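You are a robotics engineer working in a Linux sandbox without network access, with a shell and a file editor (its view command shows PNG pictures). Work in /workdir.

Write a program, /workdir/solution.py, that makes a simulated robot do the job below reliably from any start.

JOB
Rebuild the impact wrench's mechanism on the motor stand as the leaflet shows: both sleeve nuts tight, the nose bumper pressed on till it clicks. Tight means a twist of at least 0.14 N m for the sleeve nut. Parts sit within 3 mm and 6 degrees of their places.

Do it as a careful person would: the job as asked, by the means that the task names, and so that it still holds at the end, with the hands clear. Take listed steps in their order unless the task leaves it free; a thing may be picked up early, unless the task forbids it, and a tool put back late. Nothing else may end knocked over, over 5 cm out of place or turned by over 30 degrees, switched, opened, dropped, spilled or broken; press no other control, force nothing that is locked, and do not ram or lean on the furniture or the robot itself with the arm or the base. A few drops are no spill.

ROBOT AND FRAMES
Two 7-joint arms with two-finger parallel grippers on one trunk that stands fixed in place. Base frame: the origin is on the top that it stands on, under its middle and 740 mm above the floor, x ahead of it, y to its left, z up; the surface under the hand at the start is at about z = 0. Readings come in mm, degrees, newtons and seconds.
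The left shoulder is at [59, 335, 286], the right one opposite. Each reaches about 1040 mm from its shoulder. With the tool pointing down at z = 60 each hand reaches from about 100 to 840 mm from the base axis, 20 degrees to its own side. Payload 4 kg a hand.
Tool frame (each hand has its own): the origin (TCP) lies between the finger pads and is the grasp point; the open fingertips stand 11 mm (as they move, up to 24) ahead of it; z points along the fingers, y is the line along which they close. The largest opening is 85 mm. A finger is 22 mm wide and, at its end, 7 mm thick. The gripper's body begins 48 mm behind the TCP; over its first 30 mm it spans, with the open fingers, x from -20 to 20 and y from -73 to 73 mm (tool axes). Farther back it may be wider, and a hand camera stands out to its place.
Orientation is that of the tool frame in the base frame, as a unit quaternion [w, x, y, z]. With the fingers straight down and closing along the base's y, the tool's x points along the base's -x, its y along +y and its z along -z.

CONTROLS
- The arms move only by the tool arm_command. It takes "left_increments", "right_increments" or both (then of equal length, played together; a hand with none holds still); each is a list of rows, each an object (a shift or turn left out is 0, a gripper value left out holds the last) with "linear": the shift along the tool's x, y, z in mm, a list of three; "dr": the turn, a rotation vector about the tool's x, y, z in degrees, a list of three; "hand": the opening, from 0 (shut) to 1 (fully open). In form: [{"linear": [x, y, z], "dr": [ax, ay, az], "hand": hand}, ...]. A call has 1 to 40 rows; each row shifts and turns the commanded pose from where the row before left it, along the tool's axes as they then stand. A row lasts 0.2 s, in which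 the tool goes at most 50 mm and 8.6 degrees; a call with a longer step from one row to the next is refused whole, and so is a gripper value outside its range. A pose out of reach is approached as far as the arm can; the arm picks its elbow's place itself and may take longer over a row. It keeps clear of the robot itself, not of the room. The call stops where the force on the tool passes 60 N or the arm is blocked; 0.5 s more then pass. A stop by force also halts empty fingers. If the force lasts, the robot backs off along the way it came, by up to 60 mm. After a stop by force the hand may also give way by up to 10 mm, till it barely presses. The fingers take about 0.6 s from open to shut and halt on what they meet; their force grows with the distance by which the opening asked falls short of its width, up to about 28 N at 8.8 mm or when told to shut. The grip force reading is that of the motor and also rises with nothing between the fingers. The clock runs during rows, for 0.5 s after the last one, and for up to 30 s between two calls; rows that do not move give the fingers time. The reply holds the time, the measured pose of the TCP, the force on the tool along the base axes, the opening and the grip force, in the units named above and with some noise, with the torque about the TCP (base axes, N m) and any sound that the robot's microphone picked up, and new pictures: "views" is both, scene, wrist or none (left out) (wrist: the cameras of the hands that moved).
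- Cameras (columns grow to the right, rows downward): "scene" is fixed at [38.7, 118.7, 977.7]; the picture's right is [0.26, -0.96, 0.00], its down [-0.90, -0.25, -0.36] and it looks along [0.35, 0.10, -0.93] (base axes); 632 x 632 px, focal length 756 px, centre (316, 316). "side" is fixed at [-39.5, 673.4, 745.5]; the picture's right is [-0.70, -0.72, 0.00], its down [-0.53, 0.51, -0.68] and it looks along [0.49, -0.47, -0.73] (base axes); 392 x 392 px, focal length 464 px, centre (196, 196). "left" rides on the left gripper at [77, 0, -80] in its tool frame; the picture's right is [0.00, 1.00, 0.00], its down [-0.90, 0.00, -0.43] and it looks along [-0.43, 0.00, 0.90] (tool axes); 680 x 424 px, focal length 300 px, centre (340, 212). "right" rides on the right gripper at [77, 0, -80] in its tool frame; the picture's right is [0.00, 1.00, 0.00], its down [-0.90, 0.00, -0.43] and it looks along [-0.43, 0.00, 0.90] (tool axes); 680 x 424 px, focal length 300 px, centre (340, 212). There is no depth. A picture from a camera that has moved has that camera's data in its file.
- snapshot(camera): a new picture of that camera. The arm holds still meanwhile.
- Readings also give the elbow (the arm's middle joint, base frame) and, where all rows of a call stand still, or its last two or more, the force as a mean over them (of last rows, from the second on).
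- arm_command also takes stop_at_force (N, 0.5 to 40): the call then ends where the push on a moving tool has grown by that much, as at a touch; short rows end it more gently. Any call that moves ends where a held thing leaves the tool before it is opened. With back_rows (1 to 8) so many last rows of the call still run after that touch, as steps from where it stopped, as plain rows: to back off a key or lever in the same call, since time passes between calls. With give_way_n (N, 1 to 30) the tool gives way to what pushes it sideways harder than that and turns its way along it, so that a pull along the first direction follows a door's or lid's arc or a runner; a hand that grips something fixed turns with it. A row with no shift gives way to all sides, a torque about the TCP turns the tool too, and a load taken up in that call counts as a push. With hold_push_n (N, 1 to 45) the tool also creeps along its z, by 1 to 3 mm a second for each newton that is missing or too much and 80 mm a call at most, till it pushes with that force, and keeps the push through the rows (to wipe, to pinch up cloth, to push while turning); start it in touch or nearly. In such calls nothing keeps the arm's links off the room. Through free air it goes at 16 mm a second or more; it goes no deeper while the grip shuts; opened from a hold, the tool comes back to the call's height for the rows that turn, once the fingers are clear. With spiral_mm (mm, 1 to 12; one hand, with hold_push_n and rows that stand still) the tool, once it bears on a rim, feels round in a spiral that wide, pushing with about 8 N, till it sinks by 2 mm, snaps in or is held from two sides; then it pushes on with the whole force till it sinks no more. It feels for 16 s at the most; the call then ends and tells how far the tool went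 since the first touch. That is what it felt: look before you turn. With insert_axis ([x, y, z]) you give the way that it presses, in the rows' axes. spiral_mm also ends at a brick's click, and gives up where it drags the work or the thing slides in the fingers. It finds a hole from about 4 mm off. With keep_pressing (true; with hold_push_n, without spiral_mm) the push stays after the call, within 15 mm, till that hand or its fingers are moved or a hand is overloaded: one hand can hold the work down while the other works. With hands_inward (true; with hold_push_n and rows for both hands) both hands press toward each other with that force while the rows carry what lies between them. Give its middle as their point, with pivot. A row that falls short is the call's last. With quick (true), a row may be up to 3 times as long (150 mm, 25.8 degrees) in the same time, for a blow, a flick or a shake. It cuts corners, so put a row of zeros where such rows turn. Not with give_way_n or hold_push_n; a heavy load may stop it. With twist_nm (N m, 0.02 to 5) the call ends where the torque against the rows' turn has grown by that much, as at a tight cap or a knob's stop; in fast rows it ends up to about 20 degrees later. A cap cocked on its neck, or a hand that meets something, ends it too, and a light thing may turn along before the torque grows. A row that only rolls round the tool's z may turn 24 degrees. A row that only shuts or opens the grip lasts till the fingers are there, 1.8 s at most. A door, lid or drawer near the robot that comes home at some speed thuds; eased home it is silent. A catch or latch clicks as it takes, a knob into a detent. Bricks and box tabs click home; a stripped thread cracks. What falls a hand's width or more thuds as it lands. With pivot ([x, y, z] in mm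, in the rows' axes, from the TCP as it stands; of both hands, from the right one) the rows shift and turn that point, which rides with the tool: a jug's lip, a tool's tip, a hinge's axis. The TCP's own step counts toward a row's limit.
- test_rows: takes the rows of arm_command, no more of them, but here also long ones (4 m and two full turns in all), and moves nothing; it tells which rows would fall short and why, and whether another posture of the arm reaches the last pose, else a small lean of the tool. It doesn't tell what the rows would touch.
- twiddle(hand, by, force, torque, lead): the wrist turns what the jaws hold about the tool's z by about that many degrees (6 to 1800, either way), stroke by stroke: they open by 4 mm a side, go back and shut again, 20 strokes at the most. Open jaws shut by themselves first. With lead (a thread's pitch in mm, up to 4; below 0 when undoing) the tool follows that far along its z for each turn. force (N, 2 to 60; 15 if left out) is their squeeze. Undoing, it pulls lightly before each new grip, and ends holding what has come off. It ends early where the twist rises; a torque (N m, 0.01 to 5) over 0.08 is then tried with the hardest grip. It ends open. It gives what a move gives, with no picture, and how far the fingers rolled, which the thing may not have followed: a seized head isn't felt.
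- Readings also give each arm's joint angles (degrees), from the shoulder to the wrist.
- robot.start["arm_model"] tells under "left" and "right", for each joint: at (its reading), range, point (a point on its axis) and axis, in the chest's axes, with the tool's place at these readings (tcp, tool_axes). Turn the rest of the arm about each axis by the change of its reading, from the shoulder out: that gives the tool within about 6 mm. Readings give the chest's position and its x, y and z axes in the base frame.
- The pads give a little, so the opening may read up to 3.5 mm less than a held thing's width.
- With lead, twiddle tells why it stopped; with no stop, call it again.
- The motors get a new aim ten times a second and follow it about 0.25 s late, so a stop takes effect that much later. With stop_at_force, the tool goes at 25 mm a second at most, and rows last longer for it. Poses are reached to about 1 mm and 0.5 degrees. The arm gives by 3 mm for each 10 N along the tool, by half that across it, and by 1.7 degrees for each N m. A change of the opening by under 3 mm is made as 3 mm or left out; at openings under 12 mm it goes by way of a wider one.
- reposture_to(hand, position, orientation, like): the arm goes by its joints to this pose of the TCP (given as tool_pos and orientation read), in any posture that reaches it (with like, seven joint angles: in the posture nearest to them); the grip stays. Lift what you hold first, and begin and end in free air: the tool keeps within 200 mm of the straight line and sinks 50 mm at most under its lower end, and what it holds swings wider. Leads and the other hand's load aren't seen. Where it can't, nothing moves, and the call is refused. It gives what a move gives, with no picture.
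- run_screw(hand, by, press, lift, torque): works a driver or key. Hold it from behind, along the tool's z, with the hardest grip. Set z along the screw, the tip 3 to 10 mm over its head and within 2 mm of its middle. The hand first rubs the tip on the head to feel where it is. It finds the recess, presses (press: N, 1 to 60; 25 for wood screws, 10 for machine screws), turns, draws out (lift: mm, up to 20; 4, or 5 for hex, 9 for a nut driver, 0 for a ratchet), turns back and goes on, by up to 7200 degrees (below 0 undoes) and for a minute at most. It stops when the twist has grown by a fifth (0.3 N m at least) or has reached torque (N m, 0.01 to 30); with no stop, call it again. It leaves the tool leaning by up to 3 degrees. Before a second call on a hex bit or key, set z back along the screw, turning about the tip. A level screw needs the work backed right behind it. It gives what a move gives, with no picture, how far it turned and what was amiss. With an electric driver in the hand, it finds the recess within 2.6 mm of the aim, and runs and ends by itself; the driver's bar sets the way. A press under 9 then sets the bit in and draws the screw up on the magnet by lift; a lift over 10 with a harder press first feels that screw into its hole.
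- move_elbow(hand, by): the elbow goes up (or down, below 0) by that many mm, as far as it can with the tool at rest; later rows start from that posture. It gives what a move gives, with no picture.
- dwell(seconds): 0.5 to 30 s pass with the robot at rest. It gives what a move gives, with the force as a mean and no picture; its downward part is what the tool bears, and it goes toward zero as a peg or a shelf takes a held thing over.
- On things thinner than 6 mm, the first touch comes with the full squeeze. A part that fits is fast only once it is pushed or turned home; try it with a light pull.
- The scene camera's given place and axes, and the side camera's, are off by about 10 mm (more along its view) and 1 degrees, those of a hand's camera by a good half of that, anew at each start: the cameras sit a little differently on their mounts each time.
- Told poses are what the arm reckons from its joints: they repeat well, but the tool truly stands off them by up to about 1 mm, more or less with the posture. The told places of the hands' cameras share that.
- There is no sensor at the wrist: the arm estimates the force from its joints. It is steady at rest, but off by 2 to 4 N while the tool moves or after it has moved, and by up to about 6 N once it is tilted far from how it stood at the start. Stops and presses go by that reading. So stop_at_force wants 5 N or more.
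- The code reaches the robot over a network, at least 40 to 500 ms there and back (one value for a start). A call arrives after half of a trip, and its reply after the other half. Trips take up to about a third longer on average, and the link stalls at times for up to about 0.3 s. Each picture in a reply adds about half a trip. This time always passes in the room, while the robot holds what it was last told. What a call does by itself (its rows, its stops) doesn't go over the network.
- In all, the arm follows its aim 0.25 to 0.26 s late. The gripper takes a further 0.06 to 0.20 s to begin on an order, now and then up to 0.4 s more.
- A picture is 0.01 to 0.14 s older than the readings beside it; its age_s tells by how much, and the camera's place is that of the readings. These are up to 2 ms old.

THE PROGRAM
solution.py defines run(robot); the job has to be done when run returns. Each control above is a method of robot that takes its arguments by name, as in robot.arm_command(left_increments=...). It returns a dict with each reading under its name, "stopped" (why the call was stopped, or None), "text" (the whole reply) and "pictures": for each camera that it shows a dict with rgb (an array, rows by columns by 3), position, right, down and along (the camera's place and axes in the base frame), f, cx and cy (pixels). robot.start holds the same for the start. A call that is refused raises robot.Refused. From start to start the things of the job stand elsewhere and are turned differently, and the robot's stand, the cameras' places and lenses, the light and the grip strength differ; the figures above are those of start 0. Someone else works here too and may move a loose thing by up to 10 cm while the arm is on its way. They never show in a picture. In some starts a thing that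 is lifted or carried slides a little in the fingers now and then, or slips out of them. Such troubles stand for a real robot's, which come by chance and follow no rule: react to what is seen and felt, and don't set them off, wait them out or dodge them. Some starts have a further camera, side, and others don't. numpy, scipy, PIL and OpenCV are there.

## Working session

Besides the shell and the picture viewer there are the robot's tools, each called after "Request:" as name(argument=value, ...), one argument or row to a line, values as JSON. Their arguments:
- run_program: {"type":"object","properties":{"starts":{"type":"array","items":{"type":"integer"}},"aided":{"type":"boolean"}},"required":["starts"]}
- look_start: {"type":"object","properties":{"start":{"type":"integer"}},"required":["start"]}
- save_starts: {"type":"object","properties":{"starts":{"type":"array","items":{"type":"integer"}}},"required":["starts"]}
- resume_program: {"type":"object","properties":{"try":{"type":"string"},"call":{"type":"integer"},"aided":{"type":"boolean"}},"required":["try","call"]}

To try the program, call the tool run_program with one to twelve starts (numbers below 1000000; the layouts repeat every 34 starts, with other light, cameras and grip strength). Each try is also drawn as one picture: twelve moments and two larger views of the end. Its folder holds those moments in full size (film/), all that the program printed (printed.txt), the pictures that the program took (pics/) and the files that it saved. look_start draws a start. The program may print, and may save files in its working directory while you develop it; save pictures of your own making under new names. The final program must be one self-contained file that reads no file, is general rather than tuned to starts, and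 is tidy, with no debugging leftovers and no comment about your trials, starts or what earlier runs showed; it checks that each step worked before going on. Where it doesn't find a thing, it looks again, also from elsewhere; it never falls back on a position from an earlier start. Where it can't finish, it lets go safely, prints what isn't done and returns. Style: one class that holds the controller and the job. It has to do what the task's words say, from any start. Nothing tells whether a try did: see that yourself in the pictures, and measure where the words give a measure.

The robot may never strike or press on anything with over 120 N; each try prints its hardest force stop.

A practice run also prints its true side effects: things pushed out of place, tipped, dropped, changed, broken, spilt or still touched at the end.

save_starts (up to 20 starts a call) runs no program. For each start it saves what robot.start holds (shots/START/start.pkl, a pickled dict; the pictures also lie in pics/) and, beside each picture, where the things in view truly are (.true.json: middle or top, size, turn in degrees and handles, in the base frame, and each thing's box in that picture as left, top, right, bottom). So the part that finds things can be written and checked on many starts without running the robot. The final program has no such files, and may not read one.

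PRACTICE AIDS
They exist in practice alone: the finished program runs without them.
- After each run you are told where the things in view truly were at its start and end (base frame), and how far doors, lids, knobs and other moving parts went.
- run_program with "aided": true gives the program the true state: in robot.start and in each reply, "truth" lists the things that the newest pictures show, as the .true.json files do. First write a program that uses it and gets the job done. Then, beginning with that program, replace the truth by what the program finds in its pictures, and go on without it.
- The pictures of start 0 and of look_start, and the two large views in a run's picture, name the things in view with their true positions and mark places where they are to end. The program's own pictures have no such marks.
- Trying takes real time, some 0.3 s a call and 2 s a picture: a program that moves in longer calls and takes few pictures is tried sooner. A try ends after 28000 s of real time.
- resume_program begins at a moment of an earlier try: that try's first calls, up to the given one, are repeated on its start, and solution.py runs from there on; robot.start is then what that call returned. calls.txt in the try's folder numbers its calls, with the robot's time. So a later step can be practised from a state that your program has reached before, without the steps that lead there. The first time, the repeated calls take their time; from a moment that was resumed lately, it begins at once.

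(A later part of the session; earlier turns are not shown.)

```bash
cd /workdir && wc -l src/*.py && cat src/4_job.py
```

```text
  204 src/1_head.py
  140 src/2_arm.py
  373 src/3_vision.py
  828 src/4_job.py
   70 src/dev_tail.py
 1615 total


# ---------------------------------------------------------------- the job

class Mechanic:
    """Works both arms, one at a time, keeps track of the bench and carries out the leaflet's steps."""

    def __init__(self, robot):
        self.robot, self.reading, self.heard = robot, robot.start, ''
        chest = np.array(robot.start['chest position'])
        self.arms = {hand: read_arm(robot.start['arm_model'][hand], chest) for hand in SIDE}
        self.errors = {hand: (np.eye(4), np.eye(4)) for hand in SIDE}
        self.hand, self.board, self.hues, self.stand = 'left', None, None, None
        self.fixtures, self.loose, self.built = [], [], []
        self.held, self.hold = None, None  # the thing in the fingers, and its pose in the tool frame
        self.span, self.opening = 0, 0  # the fingers' width on it, and the width that lets it go
        self.leads = []  # where to look for the things whose places aren't known: kind and place, the likeliest first
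        self.doubted = []  # kinds and places of the finds that came to nothing
        self.aim = self.tool()

    # ---- readings and pictures

    def call(self, control, aim=None, **arguments):
        """Gives an order, keeps track of the pose that the arm aims at, and tells why it was stopped, if it was."""
        self.reading = getattr(self.robot, control)(**arguments)
        stopped, tool = self.reading['stopped'] or '', self.tool()
        trace(self, control, arguments, aim)  #D
        self.heard += str(self.reading.get('heard', ''))
        if stopped or aim is None or norm(tool[:3, 3] - aim[:3, 3]) > 3:
            self.aim = tool
        else:
            self.aim = nudged(aim, 0.1 * difference(tool, aim), aim[:3, 3])
        if self.held:
            self.check_grip(stopped)
        return stopped

    def check_grip(self, stopped):
        force, soft = self.sensed('gripper_force'), self.held.kind is BUMPER
        if 'left the tool' in stopped or self.width() < 3 or (soft and force < 0.7):
            self.part_with()
            raise RuntimeError('it slipped out of the fingers')
        if not soft and (force < 5 or self.width() < self.span - 3):
            raise RuntimeError('it slid in the fingers')

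    def part_with(self):
        """Notes that the held thing is no longer held, and where that was."""
        self.leads.insert(0, (self.held.kind, self.aim[:2, 3]))
        self.held = None

    def sensed(self, name):
        return np.array(self.reading[f'{self.hand}_{name}'])

    def width(self):
        return float(self.sensed('width'))

    def tool(self):
        axes = Rotation.from_quat(np.roll(self.sensed('orientation'), -1)).as_matrix()
        return self.errors[self.hand][1] @ frame(self.sensed('tool_pos'), axes)

    def camera(self):
        """The hand camera's pose in the tool frame."""
        return CAMERA @ self.errors[self.hand][0]

    def look(self):
        """A view from the hand's camera, with the fingers masked."""
        picture = self.robot.snapshot(camera=self.hand)['pictures'][self.hand]
        mount, offset = self.errors[self.hand]
        axes = Rotation.from_matrix(np.c_[picture['right'], picture['down'], picture['along']]).as_matrix()
        lens = SimpleNamespace(pose=self.camera(), f=picture['f'], centre=np.array([picture['cx'], picture['cy']]) - 0.5)
        free = np.zeros(picture['rgb'].shape[:2], np.float32)
        free[3:-3, 3:-3] = 1
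        for block in gripper(round(self.width()))[0].blocks:
            grown = corners(block, 8 if self.board is None else 0.6)
            cv2.fillConvexPoly(free, cv2.convexHull(np.int32(project(lens, grown))), 0)
        pose = offset @ frame(picture['position'], axes) @ mount
        return make_view(np.float32(picture['rgb']) / 255, pose, lens.f, lens.centre, self.hand, free)

    # ---- room to move

    def things(self):
        return [thing for thing in [self.stand, *self.built, *self.loose] if thing is not None]

    def bodies(self, skip=None):
        return [(thing.kind.shape, thing.pose) for thing in self.things() if thing is not skip]

    def summit(self):
        """The height of the highest thing."""
        return max([0] + [apply(pose, shape.rims)[:, 2].max() for shape, pose in self.bodies()])

    def floor(self, places):
        return BOARD_TOP * (beyond(self.board, BOARD_SLAB, places).max(1) < 0)

    def gaps(self, points, skip=None, most=30.0):
        """How far each point is from everything but the bench."""
        gaps = np.full(points.shape[:-1], most)
        for shape, pose in self.fixtures + self.bodies(skip):
            near = norm(points - apply(pose, shape.middle), axis=-1) < shape.reach + most
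            gaps[near] = np.minimum(gaps[near], distance(shape.blocks, apply(inverse(pose), points[near])))
        return gaps

    def bench_gaps(self, points):
        return np.minimum(points[..., 2], distance(BOARD.blocks, apply(inverse(self.board), points)))

    def clearance(self, points, skip=None):
        """How far each point is from everything. The bench, which is known best, counts as twice as far."""
        return np.minimum(2 * self.bench_gaps(points), self.gaps(points, skip, 45.0))

    def room(self, poses, width, skip=None):
        """The hand's clearance at each tool pose; the farther back from the fingertips, the more is kept in reserve."""
        points = gripper(round(width))[1]
        return (self.clearance(apply(poses, points), skip) - reserve(points)).min(-1)

    def slack(self, poses):
        return posture(self.arms[self.hand], poses).slack

    def load(self, poses):
        """Points on the held thing, at each of these tool poses."""
        return apply(poses @ self.hold, self.held.kind.shape.rims[::3]) if self.held else apply(poses, np.zeros((1, 3)))

    def route(self, goal):
        """The corners of the lowest clear way to the goal (up, across, down), and which way round the wrist rolls."""
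        start = self.aim
        lowest = max(start[2, 3], goal[2, 3], 0 if self.held or norm((goal - start)[:2, 3]) < 100 else 145)
        for height, long_way in itertools.product(np.arange(lowest, 430, 20), (False, True)):
            top = [raised(pose, height - pose[2, 3]) for pose in (start, goal)]
            across = sweep(*top, 12, long_way)
            arm = posture(self.arms[self.hand], np.r_[sweep(start, top[0], 20), across, sweep(top[1], goal, 20)])
            if arm.slack.min() > 0 and abs(np.diff(arm.joints, axis=0)).max() < 60:
                step = difference(*top)
                near = norm(step[:3]) < 6 and norm(step[3:]) < 6 and not long_way
                if near or min(self.room(across, self.width()).min(), self.clearance(self.load(across)).min()) > 12:
                    return top, long_way
        return None, False

    # ---- moves

    def command(self, rows, aim=None, **options):
        return self.call('arm_command', aim, **{f'{self.hand}_increments': rows}, **options)

    def follow(self, poses, **options):
        """Takes the tool through these poses, a row for each; tells why it stopped short, if it did."""
        for first in range(0, len(poses), 40):
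            some = poses[first:first + 40]
            rows = [{'linear': row[:3, 3].tolist(), 'dr': Rotation.from_matrix(row[:3, :3]).as_rotvec(degrees=True).tolist()}
                    for row in inverse(np.r_[[self.aim], some[:-1]]) @ some]
            stopped = self.command(rows, some[-1], **options)
            if stopped:
                return stopped
        return ''

    def glide(self, goal, step=30):
        """A straight move through free air. Fingers that merely part from something go on."""
        stopped = self.follow(sweep(self.aim, goal, step))
        if 'left the tool' in stopped:
            stopped = self.follow(sweep(self.aim, goal, step))
        if stopped:
            raise RuntimeError(stopped)

    def strayed(self):
        """Whether the elbow has left its upright place and come near the wall."""
        arm = self.arms[self.hand]
        return self.sensed('elbow')[1] - arm.wall < min(125, posture(arm, self.aim[None]).gap[0] - 25)

    def lift_elbow(self):
        self.call('move_elbow', self.aim, hand=self.hand, by=100)

    def cross(self, goal, step, long_way=False):
        """Glides in stretches, as the elbow strays on the way. Gives up where that nears the wall; tells whether it got there."""
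        arm, poses = self.arms[self.hand], sweep(self.aim, goal, step, long_way)
        stray = 6 + 0.8 * norm(apply(poses[0], -Z * arm.hand) - apply(self.aim, -Z * arm.hand))
        while len(poses) and norm(difference(goal, self.aim)) > 1:
            count = int(np.clip((self.sensed('elbow')[1] - arm.wall - 70) / stray, 1, 20))
            self.glide(poses[:count][-1], step)
            poses = poses[count:]
            if self.strayed():
                log('elbow', self.sensed('elbow')[1] - arm.wall, posture(arm, self.aim[None]).gap[0])  #D
                self.lift_elbow()
                if self.strayed():
                    return False
        return True

    def feel(self, goal, step):
        """A slow, straight move that ends at a touch; tells whether it did."""
        return bool(self.follow(sweep(self.aim, goal, step), stop_at_force=7))

    def swing(self, goal):
        """Goes by the joints to a pose high over the bench, ending with the elbow up."""
        told = inverse(self.errors[self.hand][1]) @ goal
        stopped = self.call('reposture_to', goal, hand=self.hand, position=told[:3, 3].tolist(),
                            orientation=np.roll(Rotation.from_matrix(told[:3, :3]).as_quat(), 1).tolist(),
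                            like=posture(self.arms[self.hand], goal[None]).joints[0].tolist())
        if stopped:
            raise RuntimeError(stopped)

    def travel(self, goal):
        """Takes the tool over whatever is in the way to the goal."""
        top, long_way = self.route(goal)
        log('travel', goal[:3, 3], None if top is None else round(top[0][2, 3]), long_way)  #D
        if top is not None:
            self.rise(top[0][2, 3])
            if self.cross(top[1], 35, long_way):
                if abs(self.sensed('joint angles')[2]) > 30:
                    self.lift_elbow()
                if self.cross(goal, 20):
                    return
        height = max(330, self.summit() + self.aim[2, 3] - self.load(self.aim)[:, 2].min() + 90)
        self.rise(height)
        self.swing(raised(goal, max(0, height - goal[2, 3])))
        self.glide(goal, 20)

    def rise(self, height):
        if height > self.aim[2, 3] + 1:
            self.glide(raised(self.aim, height - self.aim[2, 3]))

    def set_fingers(self, width):
        self.command([{'hand': float(np.clip(width / OPEN, 0, 1))}, {}, {}], self.aim)

    def park(self):
        """Takes the hand up and to its own side, clear of the bench and of the other hand's work."""
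        sign = SIDE[self.hand]
        aside = 410 + 90 * sign if self.stand is None else np.clip(420 + sign * self.stand.pose[1, 3], 330, 520)
        goal = frame([280, sign * aside, 380], pointing_down(90 * sign))
        if norm(self.tool()[:3, 3] - goal[:3, 3]) > 10:
            self.rise(300)
            self.swing(goal)

    def use(self, hand):
        if hand != self.hand:
            self.park()
            self.hand = hand
            self.aim = self.tool()

    def hands_for(self, place):
        """The hand on the place's side of the stand, and the other one."""
        return sorted(SIDE, key=lambda hand: SIDE[hand] * (self.stand.pose[1, 3] - place[1]))

    # ---- finding things

    def survey(self, shift=(0, 0, 0)):
        """Views of the whole bench by both hands."""
        views, lift = [], max(0, self.summit() - 125)
        for hand in ('right', 'left'):
            self.use(hand)
            self.rise(240 + lift)
            for x, y, z, yaw, pitch in SURVEY:
                place = (np.array([x, y, z + lift]) + shift) * [1, SIDE[hand], 1]
                self.swing(frame(place, pointing_down(SIDE[hand] * yaw, pitch)))
                views.append(self.look())
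        return views

    def views_round(self, place):
        """Views of a place from four sides."""
        views = []
        for yaw in SIDE[self.hand] * (np.array([0, 90, 180, 270]) + 35 * len(self.doubted) % 90):
            poses = np.array([frame(place, pointing_down(yaw + more, pitch)) @ frame(-CAMERA[:3, 3] - CAMERA[:3, 2] * span)
                              for span, pitch, more in itertools.product((260, 320), (0, 20, -15, 35), (0, -30, 30))])
            poses = poses[(self.slack(poses) > 5) & (self.room(poses, self.width()) > 25) & (poses[:, 2, 3] > 145)]
            with suppress(IndexError, self.robot.Refused):
                self.travel(poses[0])
                views.append(self.look())
        keep_views('round', views)  #D
        return views

    def map_bench(self):
        """Calibrates the cameras, and finds the board, what stands round it, the stand and the parts."""
        views, self.errors = adjust_views(self.survey())
        self.aim = self.errors[self.hand][1] @ self.aim
        keep_views('survey', views)  #D
        self.find_board(views)
        self.locate(views, self.board[:2, 3], 480)

    def find_board(self, views):
        poses = resting(BOARD, np.eye(3), combinations(np.arange(250, 450, 2.5), np.arange(-280, 280, 2.5)), 0)
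        pose = poses[likeness(BOARD, poses, views[::2], 32, 12).argmax()]
        self.board = fit(BOARD, pose, views, [3, 3, 0.01, 0.01, 0.01, 1])[0]
        log('board', self.board[:3, 3])  #D
        self.fixtures = fixtures(self.board, views)
        for arm in self.arms.values():
            arm.wall = self.board[1, 3] - SIDE_WALL
        places = apply(self.board, combinations(range(-130, 131, 10), range(-350, 351, 10), [BOARD_TOP]))
        self.hues = {hand: warmth(mosaic([view for view in views if view.hand == hand], places)) for hand in SIDE}

    def missing(self):
        """The kinds of the things whose places aren't known, once for each thing."""
        wanted = [STAND] + [step.kind for step in STEPS]
        for thing in self.things() + [self.held] * bool(self.held):
            wanted.remove(thing.kind)
        return wanted

    def weigh(self, kind, pose, views, reaches=(2, 1.5, 1), others=(), doubt=None):
        """A thing fitted to the views near this pose, with the merit of the fit."""
        shape = kind.shape
        near = views_of(apply(pose, shape.middle), views)
        if not near:
            return SimpleNamespace(kind=kind, pose=pose, views=[], merit=0)
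        doubt = doubt or ([3, 3, 0.2, 0.05, 0.05, 8] if tilt_of(pose) < 2 else [3, 3, 1.5, 6, 6, 8])
        pose, share = fit(shape, pose, near, doubt, reaches, others)
        core = apply(pose, shape.core)
        hue = np.median([warmth(lookup(view.image, project(view, core))) - self.hues[view.hand] for view in near])
< truncated lines 307-542 >
...re[:3, 3])
        here, there = (self.weigh(kind, pose, [view], (3, 2, 1.5, 1, 1), others)
                       for pose in (before, poses[likeness(kind.shape, poses, [view]).argmax()]))
        seen = there if there.merit > here.merit + 0.04 else here
        log('sight', kind.name, difference(seen.pose, before), round(here.merit, 2), round(there.merit, 2))  #D
        show('sight', view, [(kind.shape, seen.pose)])  #D
        if seen.merit < 0.42 - self.suspicion(thing):
            self.doubt(thing)
            raise RuntimeError('it is no longer where it was')
        off = norm(apply(seen.pose, kind.shape.rims) - apply(before, kind.shape.rims), axis=1).max()
        thing.views = [view] + thing.views[:3] * bool(off < 4)
        thing.pose = seen.pose if upright else self.weigh(kind, seen.pose, thing.views, others=others).pose
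        return off

    def make_room(self, thing):
        """Moves the nearest thing that lies close by this one to a free spot; tells whether there was one to move."""
        near = [(distance(other.kind.shape.blocks, apply(inverse(other.pose) @ thing.pose, thing.kind.shape.rims)).min(), other)
                for other in self.loose if other is not thing]
        for gap, other in sorted(near, key=lambda entry: entry[0]):
            if gap < 35 and self.plan_pick(other, None):
                log('make room', other.kind.name, gap)  #D
                self.grasp(other)
                self.set_down()
                return True
        return False

    def grasp(self, thing, step=None):
        """Closes the fingers on the thing; tells whether they hold it from straight above, as the step needs."""
        for _ in range(3):
            plan = self.plan_pick(thing, step) or (step and self.make_room(thing) and self.plan_pick(thing, step))
            if not plan:
                self.doubt(thing)
                raise RuntimeError('neither hand can get at it')
            self.set_fingers(plan.opening)
            self.travel(backed(thing.pose @ plan.grip, STANDOFF))
            if self.sight(thing) < 4:
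                break
        self.miss(thing)
        self.opening = plan.width + 7
        self.glide(backed(thing.pose @ plan.grip, 22), 15)
        if self.feel(thing.pose @ plan.grip, 3):
            raise RuntimeError('the fingers met something on their way down')
        self.set_fingers(BUMPER_SQUASHED if thing.kind is BUMPER else 0)
        if self.sensed('gripper_force') < 0.7 or (thing.kind is not BUMPER and abs(self.width() - plan.width + 1) > 3.5):
            self.doubt(thing)
            raise RuntimeError('the fingers closed on something else')
        self.held, self.hold, self.span = thing, centred(inverse(self.tool()) @ thing.pose), self.width()
        self.inspect(self.look(), [1.5, 0.5, 0.05, 0.1, 0.1, 3] if plan.square else [1.5, 0.5, 1, 0.1, 2, 2])
        return plan.square

    def inspect(self, view, doubt, may_have_slid=False):
        """Measures how the held thing sits between the fingers, unless they squash it out of shape."""
        if self.held.kind is BUMPER:
            return
        shape, tool = self.held.kind.shape, self.tool()
        own = [view._replace(pose=self.camera())]
        others = [(other, inverse(tool) @ pose) for other, pose in self.bodies()]
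        hold, share = fit(shape, self.hold, own, doubt, (3, 2, 1.5, 1, 1), others)
        log('in hand', difference(hold, self.hold), round(share, 2))  #D
        if may_have_slid:
            tips = fingertip(self.width())
            overlap = tips - apply(self.hold, shape.rims)[:, 2].min()
            ways, swings = combinations(np.arange(0, min(overlap, 30)), range(-30, 31, 3)).T
            poses = nudged(self.hold, np.c_[np.outer(ways, -tool[2, :3]), np.outer(swings, Y)], Z * (tips - 6))
            slid, slid_share = fit(shape, poses[likeness(shape, poses, own).argmax()], own, [1, 0.3, 2, 0.1, 3, 3], (2, 1.5, 1), others)
            log('  slid?', difference(slid, self.hold), round(slid_share, 2), slid_share > 1.5 * share + 0.12)  #D
            if slid_share > 1.5 * share + 0.12:
                hold = slid
        self.hold = hold
        true_hold(self)  #D
        show('hand', own[0], [(shape, hold)], others)  #D

    def fetch(self, step):
        """Takes the step's part up from straight above. Where it can't be taken so, it is first stood on a free spot."""
        for _ in range(4):
            if self.grasp(self.nearest(step), step):
                self.glide(raised(self.aim, 45 if step.kind is NUT else 20), 8)
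                return
            self.set_down()
        raise RuntimeError('it will not stand for a grip from above')

    def free_pose(self):
        """A tool pose that puts the held thing down on a free spot."""
        goal = self.staging(self.held, inverse(self.hold), self.opening - 7)
        if goal is None:
            raise RuntimeError('there is no free spot to put it down')
        return goal

    def set_down(self):
        """Lifts the held thing, stands it on a free spot and lets go."""
        thing, shape = self.held, self.held.kind.shape
        self.glide(raised(self.aim, 20), 8)
        goal = self.free_pose()
        self.travel(raised(goal, 20))
        pose = goal @ self.hold
        self.inspect(self.look(), [0.5, 0.3, 0.5, 0.1, 2, 1], True)
        goal = pose @ inverse(self.hold)
        self.glide(raised(goal, 12))
        self.feel(raised(goal, -6), 1.5)
        self.release()
        place = apply(pose, shape.middle)[None, :2]
        righting = Rotation.align_vectors([Z], [pose[:3, 2]])[0].as_matrix() if tilt_of(pose) < 80 else np.eye(3)
        thing.pose, thing.views = resting(shape, righting @ pose[:3, :3], place, self.floor(place))[0], []
        self.loose.append(thing)

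    def release(self):
        """Opens the fingers and draws them back."""
        if self.held:
            self.part_with()
        if self.width() < self.opening - 2:
            self.set_fingers(self.opening)
        if self.aim[2, 3] < 230:
            back = backed(self.aim, 45)
            self.glide(back if self.room(back, self.width()) > 0 else raised(self.aim, 45), 9)

    def let_go(self):
        """Lowers whatever is still in the fingers, however it hangs there, onto the bench, and takes the hand away."""
        if self.held and self.gaps(self.load(self.aim)).min() > 3:
            self.span = self.width()
            path = sweep(self.aim, self.grounded(), 10)
            if min(self.gaps(self.load(path)).min(), self.room(path, self.span).min()) < 2:
                self.travel(raised(self.free_pose(), 30))
            self.feel(raised(self.grounded(), -4), 3)
        self.release()

    def grounded(self):
        """The tool pose straight below, at which the held thing reaches the bench."""
        load = self.load(self.aim)
        return raised(self.aim, -(load[:, 2] - self.floor(load[:, :2])).min())

    # ---- putting on

    def check_stand(self, view):
        """Corrects the stand's pose, and with it those of the parts on it, by a close view."""
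        others = self.bodies(self.stand) + [(self.held.kind.shape, self.tool() @ self.hold)]
        before = self.stand.pose
        pose, share = fit(STAND.shape, before, [view], [2, 2, 0.05, 0.05, 0.05, 2], (4, 3, 2, 1.5, 1, 1), others)
        log('stand', difference(pose, before), round(share, 2))  #D
        show('stand', view, [(STAND.shape, pose)], others)  #D
        if share < 0.25:
            found = self.candidates(STAND, self.views_round(before[:3, 3] + 50 * Z), before[:2, 3], 130)
            pose = max(found, key=lambda stand: stand.merit).pose
            pose = pose @ frame(axes=turn(Z, 180.0 * (pose[:3, 0] @ before[:3, 0] < 0)))
            log('stand again', difference(pose, before), max(stand.merit for stand in found))  #D
        for thing in [self.stand] + self.built:
            thing.pose = pose @ inverse(before) @ thing.pose

    def height(self):
        """How high the held part's base is over the stand's."""
        return (inverse(self.stand.pose) @ self.tool() @ self.hold)[2, 3]

    def over(self, place, height):
        """The tool pose that holds the part at this height over its place."""
        return self.stand.pose @ raised(place, height - place[2, 3]) @ inverse(self.hold)

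    def line_up(self, place, height):
        """Holds the part over its place, and measures both anew."""
        self.travel(self.over(place, height))
        view = self.look()
        self.inspect(view, [1, 0.5, 0.05, 0.1, 0.1, 3], True)
        if tilt_of(self.hold) < 172:
            raise RuntimeError('it hangs askew in the fingers')
        self.check_stand(view)

    def lower(self, step, place):
        """Lowers the part, feeling for its way where it catches; tells whether it went on."""
        rest, heights = step.place[2] + step.proud, [step.gates[0] + 7]
        while heights[-1] > rest - 3:
            heights.append(heights[-1] - (1.5 if any(-3 < heights[-1] - gate < 7 for gate in (*step.gates, rest)) else 4))
        self.travel(self.over(place, heights[0]))
        self.follow(np.array([self.over(place, height) for height in heights[1:]]), stop_at_force=7)
        log('down at', round(self.height() - rest, 1))  #D
        before = np.inf
        while rest + 2.5 < self.height() < before - 1:
            before = self.height()
            self.command([{}] * 3, hold_push_n=8, spiral_mm=3)
            log('spiral', round(self.height() - rest, 1), self.reading['stopped'])  #D
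        return self.height() < max(rest + 2.5, step.gates[-1] - 5)

    def insert(self, step):
        """Brings the held part to its place on the stand."""
        poses, merits = self.placings(step, inverse(self.hold))
        place, hover = poses[merits.argmax()], step.gates[0] + 8
        log('placing', round(np.degrees(np.arctan2(place[1, 0], place[0, 0]))), round(merits.max(), 1))  #D
        clear = max(hover + 17, self.summit() - self.stand.pose[2, 3] + 20)
        self.line_up(place, clear)
        if self.feel(self.over(place, hover), 4):
            self.glide(self.over(place, clear))
            raise RuntimeError('it meets the stand too early')
        for _ in range(3):
            self.line_up(place, hover)
            if self.lower(step, place):
                return
            self.glide(raised(self.aim, hover - self.height()), 6)
        self.glide(raised(self.aim, clear - self.height()))
        raise RuntimeError('it will not go on')

    def tighten(self, step):
        """Screws the held nut down till it is tight."""
        self.part_with()
        if tilt_of(self.aim) < 178.5:
            self.set_fingers(self.opening)
            upright = Rotation.align_vectors([-Z], [self.aim[:3, 2]])[0].as_matrix() @ self.aim[:3, :3]
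            self.glide(frame([*apply(self.stand.pose, np.array(step.place))[:2], self.aim[2, 3]], upright))
        for expected in (step.proud / 2, 1, 1, 1, 1, 1):
            stopped = self.call('twiddle', hand=self.hand, by=1800, torque=NUT_TWIST, lead=NUT_LEAD)
            log('twiddle', round(self.height() - step.place[2], 1), stopped)  #D
            if 'twist' in stopped and self.height() < step.place[2] + 3:
                return
            if stopped:
                self.call('twiddle', hand=self.hand, by=-540, lead=-NUT_LEAD)
                raise RuntimeError('it does not run down its thread: ' + stopped)
            self.glide(raised(self.aim, min(0, step.place[2] + expected - self.height())))
        raise RuntimeError('it does not come tight')

    def press(self, step):
        """Presses the bumper down with the fingertips; tells whether it has clicked."""
        width = 33
        reach = frame(Z * (step.kind.shape.rims[:, 2].max() + fingertip(width)), pointing_down(0))
        poses, merits = self.placings(step, reach)
        for attempt in range(3):
            sector = np.arange(len(poses)) * 6 // len(poses) % 3 == attempt
            tool = self.stand.pose @ poses[sector][merits[sector].argmax()] @ reach
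            self.set_fingers(width)
            self.travel(raised(tool, 25))
            self.feel(raised(tool, -2), 1.5)
            log('touch', round(self.tool()[2, 3] - tool[2, 3], 1))  #D
            self.command([{}] * 8, hold_push_n=26)
            log('pressed', round(self.tool()[2, 3] - tool[2, 3], 1), self.heard)  #D
            self.glide(raised(tool, 45), 9)
            self.set_fingers(self.opening)
            if 'snap' in self.heard or 'click' in self.heard:
                return True
        return False

    def put_on(self, step):
        """Does one step of the leaflet from wherever its part is now, and checks it."""
        part = self.nearest(step)
        there = self.in_place(part, step)
        if not there:
            self.fetch(step)
            self.insert(step)
        elif step.kind is NUT:
            self.grasp(part, step)
        if self.held:
            if step.kind is NUT:
                self.tighten(step)
            self.release()
            view = self.look()
            part = self.on_stand(step, [view])
            show('sits', view, [(step.kind.shape, part.pose)], self.bodies())  #D
            if part.merit < SEEN or not self.in_place(part, step._replace(proud=0) if step.kind is NUT else step):
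                raise RuntimeError('it is not seen in its place')
        self.miss(part)
        if step.kind is BUMPER and not self.press(step):
            self.doubt(part)
            raise RuntimeError('it has not clicked')
        part.pose = self.stand.pose @ frame(step.place)
        self.built.append(part)

    def carry_out(self, step):
        """Tries the step till it has worked; tells whether it has."""
        log('\n=====', step.kind.name)  #D
        self.heard = ''
        for attempt in range(12):
            try:
                if attempt:
                    self.let_go()
                if self.board is None:
                    self.map_bench()
                self.search(step)
                self.put_on(step)
                return True
            except (RuntimeError, ValueError, self.robot.Refused) as trouble:
                print(f'{step.kind.name}: {trouble}')
                log('!!!', trouble, traceback.format_exc() if isinstance(trouble, ValueError) else '')  #D
            except LookupError as trouble:
                print(trouble)
                log(traceback.format_exc())  #D
                break
        return False

    def run(self):
        done = len(list(itertools.takewhile(self.carry_out, STEPS)))
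        for tidy in (self.let_go, self.park):
            try:
                tidy()
            except (RuntimeError, self.robot.Refused) as trouble:
                print(f'while taking the hand away: {trouble}')
        print('Done.' if done == len(STEPS) else 'Not put on: ' + ', '.join(step.kind.name for step in STEPS[done:]))


def run(robot):
    Mechanic(robot).run()
```

```bash
cd /workdir && sed -n 300,548p src/4_job.py
```

```text
        merit = likeness(shape, pose[None], near)[0] + share - np.clip(max(kind.hue[0] - hue, hue - kind.hue[1]), 0, 0.25)
        return SimpleNamespace(kind=kind, pose=pose, views=[], merit=merit)

    def suspicion(self, thing):
        """What it counts against a find that others in the same place have come to nothing."""
        return 0.08 * sum(norm(place - thing.pose[:3, 3]) < kind.shape.reach for kind, place in self.doubted if kind is thing.kind)

    def candidates(self, kind, views, centre, radius):
        """The likeliest things of this kind round a place."""
        shape, large = kind.shape, kind.shape.reach > 40
        low, high = np.maximum(centre - radius, [50, -750]), np.minimum(centre + radius, [620, 750])
        if large:
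            places = combinations(*(np.arange(a, b, 5 if shape.reach > 50 else 3.5) for a, b in zip(low, high)))
            places = places[beyond(self.board, BOARD_SLAB, places).max(1) < (30 if radius < 500 and not self.stand else 200)]
        else:
            places = busy_places(views, low, high, shape.reach)
        slabs = [(self.board, BOARD_SLAB)]
        if self.stand and kind is not STAND:
            slabs += [(self.stand.pose, STAND_FOOT), (self.stand.pose, STAND_PLATE)]
        poses = likeliest(shape, rest_poses(kind, places, slabs), list(map(coarse, views)) if large else views)
        others = [] if kind is STAND else self.bodies()
        for other, pose in others + self.fixtures:
            poses = poses[distance(other.blocks, apply(inverse(pose) @ poses, shape.core[:20])).min(1) > -1.5]
        found = []
        while len(poses) and len(found) < 12:
            close = frame(combinations(np.arange(-3, 3.1), np.arange(-3, 3.1), [0])) @ poses[0]
            pose = close[likeness(shape, close, views).argmax()]
            thing = self.weigh(kind, pose, views, (4, 3, 2, 1.5, 1) if large else (2, 1.5, 1), others)
            rims = apply(thing.pose, shape.rims)
            afloat = min([self.bench_gaps(rims).min()] + [distance(other.blocks, apply(inverse(at), rims)).min() for other, at in others])
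            thing.merit *= (1 + len(views_of(apply(thing.pose, shape.middle), views, 3))) / 4
            thing.merit -= 0.06 * np.clip(abs(afloat) - 1, 0, 5) + 0.2 * (tilt_of(thing.pose) / 180) ** 2 + self.suspicion(thing)
            found.append(thing)
            middles = apply(poses, shape.middle)
            apart = norm(middles - middles[0], axis=1) > max(5, 0.3 * shape.reach)
            poses = poses[apart | (poses[:, :3, 2] @ poses[0, :3, 2] < 0.9)]
        return found

    def locate(self, views, centre, radius, only=None, lowest=SURE):
        """Looks for the missing things round a place. The plainest are taken first, and their edges blanked for the rest."""
        rest = list(views)
        for least in (0.9, 0.7, lowest):
            kinds = {kind.name: kind for kind in self.missing() if only is None or kind is only}.values()
            if not kinds:
                return
            leaflet = [body for body in self.fixtures if body[0] is LEAFLET]
            for k, view in enumerate(views):
                rest[k] = without(view, self.bodies() + [(BOARD, self.board)] * (least < 0.9), leaflet)
            found = [thing for kind in kinds for thing in self.candidates(kind, rest, centre, radius)]
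            for thing in sorted(found, key=lambda thing: -thing.merit):
                if thing.merit > least and thing.kind in self.missing() and not any(overlapping(thing, other) for other in self.things()):
                    self.admit(thing, views)
                elif least == lowest and thing.kind in self.missing():
                    log('  not', thing.kind.name, apply(thing.pose, thing.kind.shape.middle).round(1), round(tilt_of(thing.pose)), round(thing.merit, 2)) if thing.merit > 0.2 else 0  #D
                    self.leads.append((thing.kind, thing.pose[:2, 3]))

    def admit(self, thing, views):
        """Adds a found thing to those known. Its pins tell which way round the stand is."""
        log('found', thing.kind.name, apply(thing.pose, thing.kind.shape.middle).round(1), round(tilt_of(thing.pose)), round(thing.merit, 2))  #D
        near = views_of(apply(thing.pose, thing.kind.shape.middle), views, 10)
        thing.views = near[:3]
        if thing.kind is STAND:
            turned = self.weigh(STAND, thing.pose @ frame(axes=turn(Z, 180)), views)
            self.stand = max(thing, turned, key=lambda stand: fit(PIN_HEADS, stand.pose, near, [0.3] * 6, (1.5, 1))[1])
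        else:
            self.loose.append(thing)

    def on_stand(self, step, views):
        """The step's part as the views show it best on its way down to its place."""
        heights = {step.place[2], step.place[2] + step.proud, *(gate - 1.5 for gate in step.gates)}
        poses = [self.stand.pose @ frame((*step.place[:2], height)) for height in sorted(heights)]
        rest, found = [without(view, self.bodies()) for view in views], []
        for pose in poses:
            part, alone = (self.weigh(step.kind, pose, some, others=self.bodies(), doubt=[0.7, 0.7, 1.5, 0.3, 0.3, 4])
                           for some in (views, rest))
            part.merit = (part.merit + alone.merit) / 2 - self.suspicion(part)
            found.append(part)
        log('on stand', [(round(float((inverse(self.stand.pose) @ thing.pose)[2, 3]) - step.place[2], 1), round(float(thing.merit), 2)) for thing in found])  #D
        return max(found, key=lambda thing: thing.merit + 0.1 * self.in_place(thing, step))

    def in_place(self, thing, step):
        """Whether the thing sits in the step's place, or would with only its screwing or pressing left to do."""
        offset = difference(inverse(self.stand.pose) @ thing.pose, frame(step.place))
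        period = thing.kind.period
        turned = abs((offset[5] + period / 2) % period - period / 2) if period else 0
        return norm(offset[:2]) < 2.5 and -2.5 < offset[2] < 2.5 + step.proud and tilt_of(thing.pose) < 5 and turned < 5

    def search_leads(self, step, lowest):
        """Looks from close by round the likeliest places of a missing part."""
        places = [place for kind, place in self.leads if kind is step.kind]
        self.leads = [lead for lead in self.leads if lead[0] is not step.kind]
        for _ in range(3):
            if places and step.kind in self.missing():
                centre = places[0]
                places = [place for place in places if norm(place - centre) > 80]
                self.use(self.hands_for(centre)[0])
                near_stand = norm(centre - self.stand.pose[:2, 3]) < 70
                views = self.views_round(np.r_[centre, (self.stand.pose[2, 3] + step.place[2]) * near_stand])
                if views and near_stand:
                    part = self.on_stand(step, views)
                    self.loose += [part] * bool(part.merit > SEEN + 0.1 * (not self.in_place(part, step)))
                if views:
                    self.locate(views, centre, 150, step.kind, lowest)

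    def search(self, step):
        """Looks for the step's part if its place isn't known: where it is likeliest, then all over the bench."""
        for shift, lowest in ((None, SURE), ((25, -10, 0), 0.42), ((-10, -35, 10), 0.28)):
            if shift and (self.stand is None or step.kind in self.missing()):
                views = self.survey(shift)
                keep_views('again', views)  #D
                known, self.loose, self.leads = self.loose, [], []
                self.locate(views, self.board[:2, 3], 700)
                for thing in known:
                    if thing.kind in self.missing() and not any(overlapping(thing, other) for other in self.things()):
                        self.loose.append(thing)
            if self.stand:
                self.search_leads(step, lowest)
        if self.stand is None or step.kind not in [thing.kind for thing in self.loose]:
            raise LookupError('not found: ' + ', '.join(kind.name for kind in self.missing()))

    # ---- planning grips

    def placings(self, step, grip):
        """Poses of the part on the stand, turned in each way that fits, and how good each is with this grip."""
        poses = frame(step.place, turn(Z, np.arange(0, 360, step.kind.period or 5)))
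        tools = self.stand.pose @ poses @ grip
        room = np.minimum(self.room(tools, step.kind.width), self.room(tools, step.kind.width + 7))
        slack = np.minimum(self.slack(tools), self.slack(raised(tools, step.gates[0] + 40 - step.place[2])))
        return poses, np.where(slack > 3, np.minimum(room, 12) + 0.01 * np.minimum(slack, 40), -99)

    def free_spots(self, thing, lean):
        """Roomy places on the hand's side of the board or table, where the thing could be put; the best first."""
        spread = thing.kind.shape.reach if lean > 80 else norm(thing.kind.shape.rims[:, :2], axis=1).max()
        places = self.board[:2, 3] + combinations(range(-160, 161, 20), range(-460, 461, 20))
        places = places[(SIDE[self.hand] * (places[:, 1] - self.stand.pose[1, 3]) > -90) & (places[:, 0] > 190)]
        out = beyond(self.board, BOARD_SLAB, places).max(1)
        spots = np.c_[places, self.floor(places)]
        free = np.minimum(self.gaps(spots + 5 * Z, thing, 200.0) - spread, 130 if lean > 80 else 55)
        reach = self.slack(frame(spots + 20 * Z, pointing_down(0)))
        keep = ((out < -spread - 15) | (out > spread + 35)) & (free > 20) & (reach > 8)
        costs = 0.08 * norm(places - thing.pose[:2, 3], axis=1) + 40 * (out > 0) - free
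        spots = spots[keep][np.argsort(costs[keep])]
        cells = np.unique(spots[:, :2] // 60, axis=0, return_index=True)[1]
        return spots[np.sort(cells)[:30]]

    def staging(self, thing, grip, width, steepest=180):
        """A tool pose that puts the thing, held like this, down on a free spot; None if there is none.

        It is laid on its side only where the hand could then take it nearer to its top."""
        shape, leans = thing.kind.shape, leanings(thing)
        slant = np.degrees(np.arctan2(grip[2, 0], -grip[2, 2]))
        regrip = frame(axes=turn(Y, np.copysign(60, slant) - slant))
        for lean in leans[(leans < steepest) & (headroom(shape, grip, width, leans) > 3)]:
            for spot in self.free_spots(thing, lean):
                tools = frame(spot, turn(Z, np.arange(0, 360, 20))) @ leant(shape, grip, lean) @ grip
                needed = [tools, backed(tools, 45), raised(tools, 80)]
                needed += [backed(tools @ regrip, way) for way in (12, STANDOFF) if lean > 80]
                slack = np.minimum.reduce([self.slack(poses) for poses in needed])
                if slack.max() > 10:
                    room = np.minimum.reduce([self.room(poses[slack > 10], width + 8, thing) for poses in needed])
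                    if room.max() > 3:
                        return tools[slack > 10][np.argmax(np.minimum(room, 10) + 0.02 * slack[slack > 10])]
        return None

    def usable(self, thing, width, grips, merits):
        """Plans for the best of these grips that the arm reaches and the hand has room for."""
        tools = thing.pose @ grips
        slack = np.minimum.reduce([self.slack(backed(tools, way)) for way in (0, STANDOFF)] + [self.slack(raised(tools, 50))])
        merits = merits + 0.05 * np.minimum(slack, 40)
        order = np.array([k for k in np.argsort(-merits) if slack[k] > 3], int)
        for first, opening in itertools.product(range(0, len(order), 100), (width + 12, width + 7)):
            some = order[first:first + 100]
            some = some[distance(thing.kind.shape.blocks, apply(grips[some], gripper(round(width + 4))[1])).min(1) > 0.7]
            room = np.minimum.reduce([self.room(backed(tools[some], way), size, thing)
                                      for way, size in ((0, width), (0, opening), (15, opening), (STANDOFF, opening))])
            if room.max(initial=0) > 2.5:
                return [SimpleNamespace(pose=thing.pose, grip=grips[k], width=width, opening=opening, merit=merits[k] + min(free, 8))
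                        for k, free in zip(some, room) if free > 2.5]
        return []

    def square_plan(self, thing, step):
        """The best grip from straight above that also serves to put the part on; None if there is none."""
        kind = thing.kind
        rows = combinations(range(0, 360, 10), [0], [8 * (kind is SUN)], [kind.tip], [0])
        plans = self.usable(thing, kind.width, grip_poses(rows, kind.width), 0) if tilt_of(thing.pose) < 2 else []
        for plan in plans if kind.period else ():
            plan.merit += self.placings(step, plan.grip)[1].max()
        return max((plan for plan in plans if plan.merit > 0), key=lambda plan: plan.merit, default=None)

    def slanting_plan(self, thing):
        """The best grip by which the thing can be stood on a free spot; None if there is none."""
        plans, poses = [], [thing.pose]
        if thing.kind in REVERSIBLE and tilt_of(thing.pose) > 60:
            poses.append(thing.pose @ frame(2 * thing.kind.shape.middle, turn(X, 180)))
        for pose in poses:
            thing.pose = pose
            for width, grips, merits in slanting_grips(thing):
                plans += self.usable(thing, width, grips, merits)
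        plans = sorted(plans, key=lambda plan: -plan.merit)[:20]
        return next((plan for steepest in (80, 180) for plan in plans
                     if self.staging(thing, plan.grip, plan.width, steepest) is not None), None)

    def plan_pick(self, thing, step):
        """Chooses the hand and the grip for the thing, to do the step or else to put it down; None if there is none."""
        for hand in self.hands_for(thing.pose[:2, 3]):
            self.use(hand)
            square = step and self.square_plan(thing, step)
            plan = square or self.slanting_plan(thing)
            if plan:
                thing.pose, plan.square = plan.pose, bool(square)
                log('plan', thing.kind.name, self.hand, plan.square, 'pitch', round(180 - tilt_of(plan.grip)), 'pick', round(180 - tilt_of(thing.pose @ plan.grip)), 'w', plan.width, plan.opening, 'merit', round(plan.merit, 1))  #D
                return plan
        return None

    # ---- picking up and putting down

    def miss(self, thing):
        """Marks the thing as one that has to be found again."""
        self.loose = [other for other in self.loose if other is not thing]
        self.leads.insert(0, (thing.kind, thing.pose[:2, 3]))

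    def doubt(self, thing):
        self.miss(thing)
        self.doubted.append((thing.kind, thing.pose[:3, 3]))

    def nearest(self, step):
        """The loose part for this step that is nearest to its place."""
        place = apply(self.stand.pose, np.array(step.place))
        return min((thing for thing in self.loose if thing.kind is step.kind), key=lambda thing: norm(thing.pose[:3, 3] - place))

    def sight(self, thing):
        """Looks at a loose thing from close by and corrects its pose; tells how far off that was."""
        view, kind, before, others = self.look(), thing.kind, thing.pose, self.bodies(thing)
        upright = tilt_of(before) < 2
        yaws = np.arange(-kind.period / 2, kind.period / 2, 6) if upright and kind.period else [0]
        poses = nudged(before, combinations(range(-12, 13), range(-12, 13), [0], [0], [0], yaws), before[:3, 3])
        here, there = (self.weigh(kind, pose, [view], (3, 2, 1.5, 1, 1), others)
                       for pose in (before, poses[likeness(kind.shape, poses, [view]).argmax()]))
        seen = there if there.merit > here.merit + 0.04 else here
        log('sight', kind.name, difference(seen.pose, before), round(here.merit, 2), round(there.merit, 2))  #D
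        show('sight', view, [(kind.shape, seen.pose)])  #D
        if seen.merit < 0.42 - self.suspicion(thing):
            self.doubt(thing)
            raise RuntimeError('it is no longer where it was')
        off = norm(apply(seen.pose, kind.shape.rims) - apply(before, kind.shape.rims), axis=1).max()
        thing.views = [view] + thing.views[:3] * bool(off < 4)
        thing.pose = seen.pose if upright else self.weigh(kind, seen.pose, thing.views, others=others).pose
        return off
```

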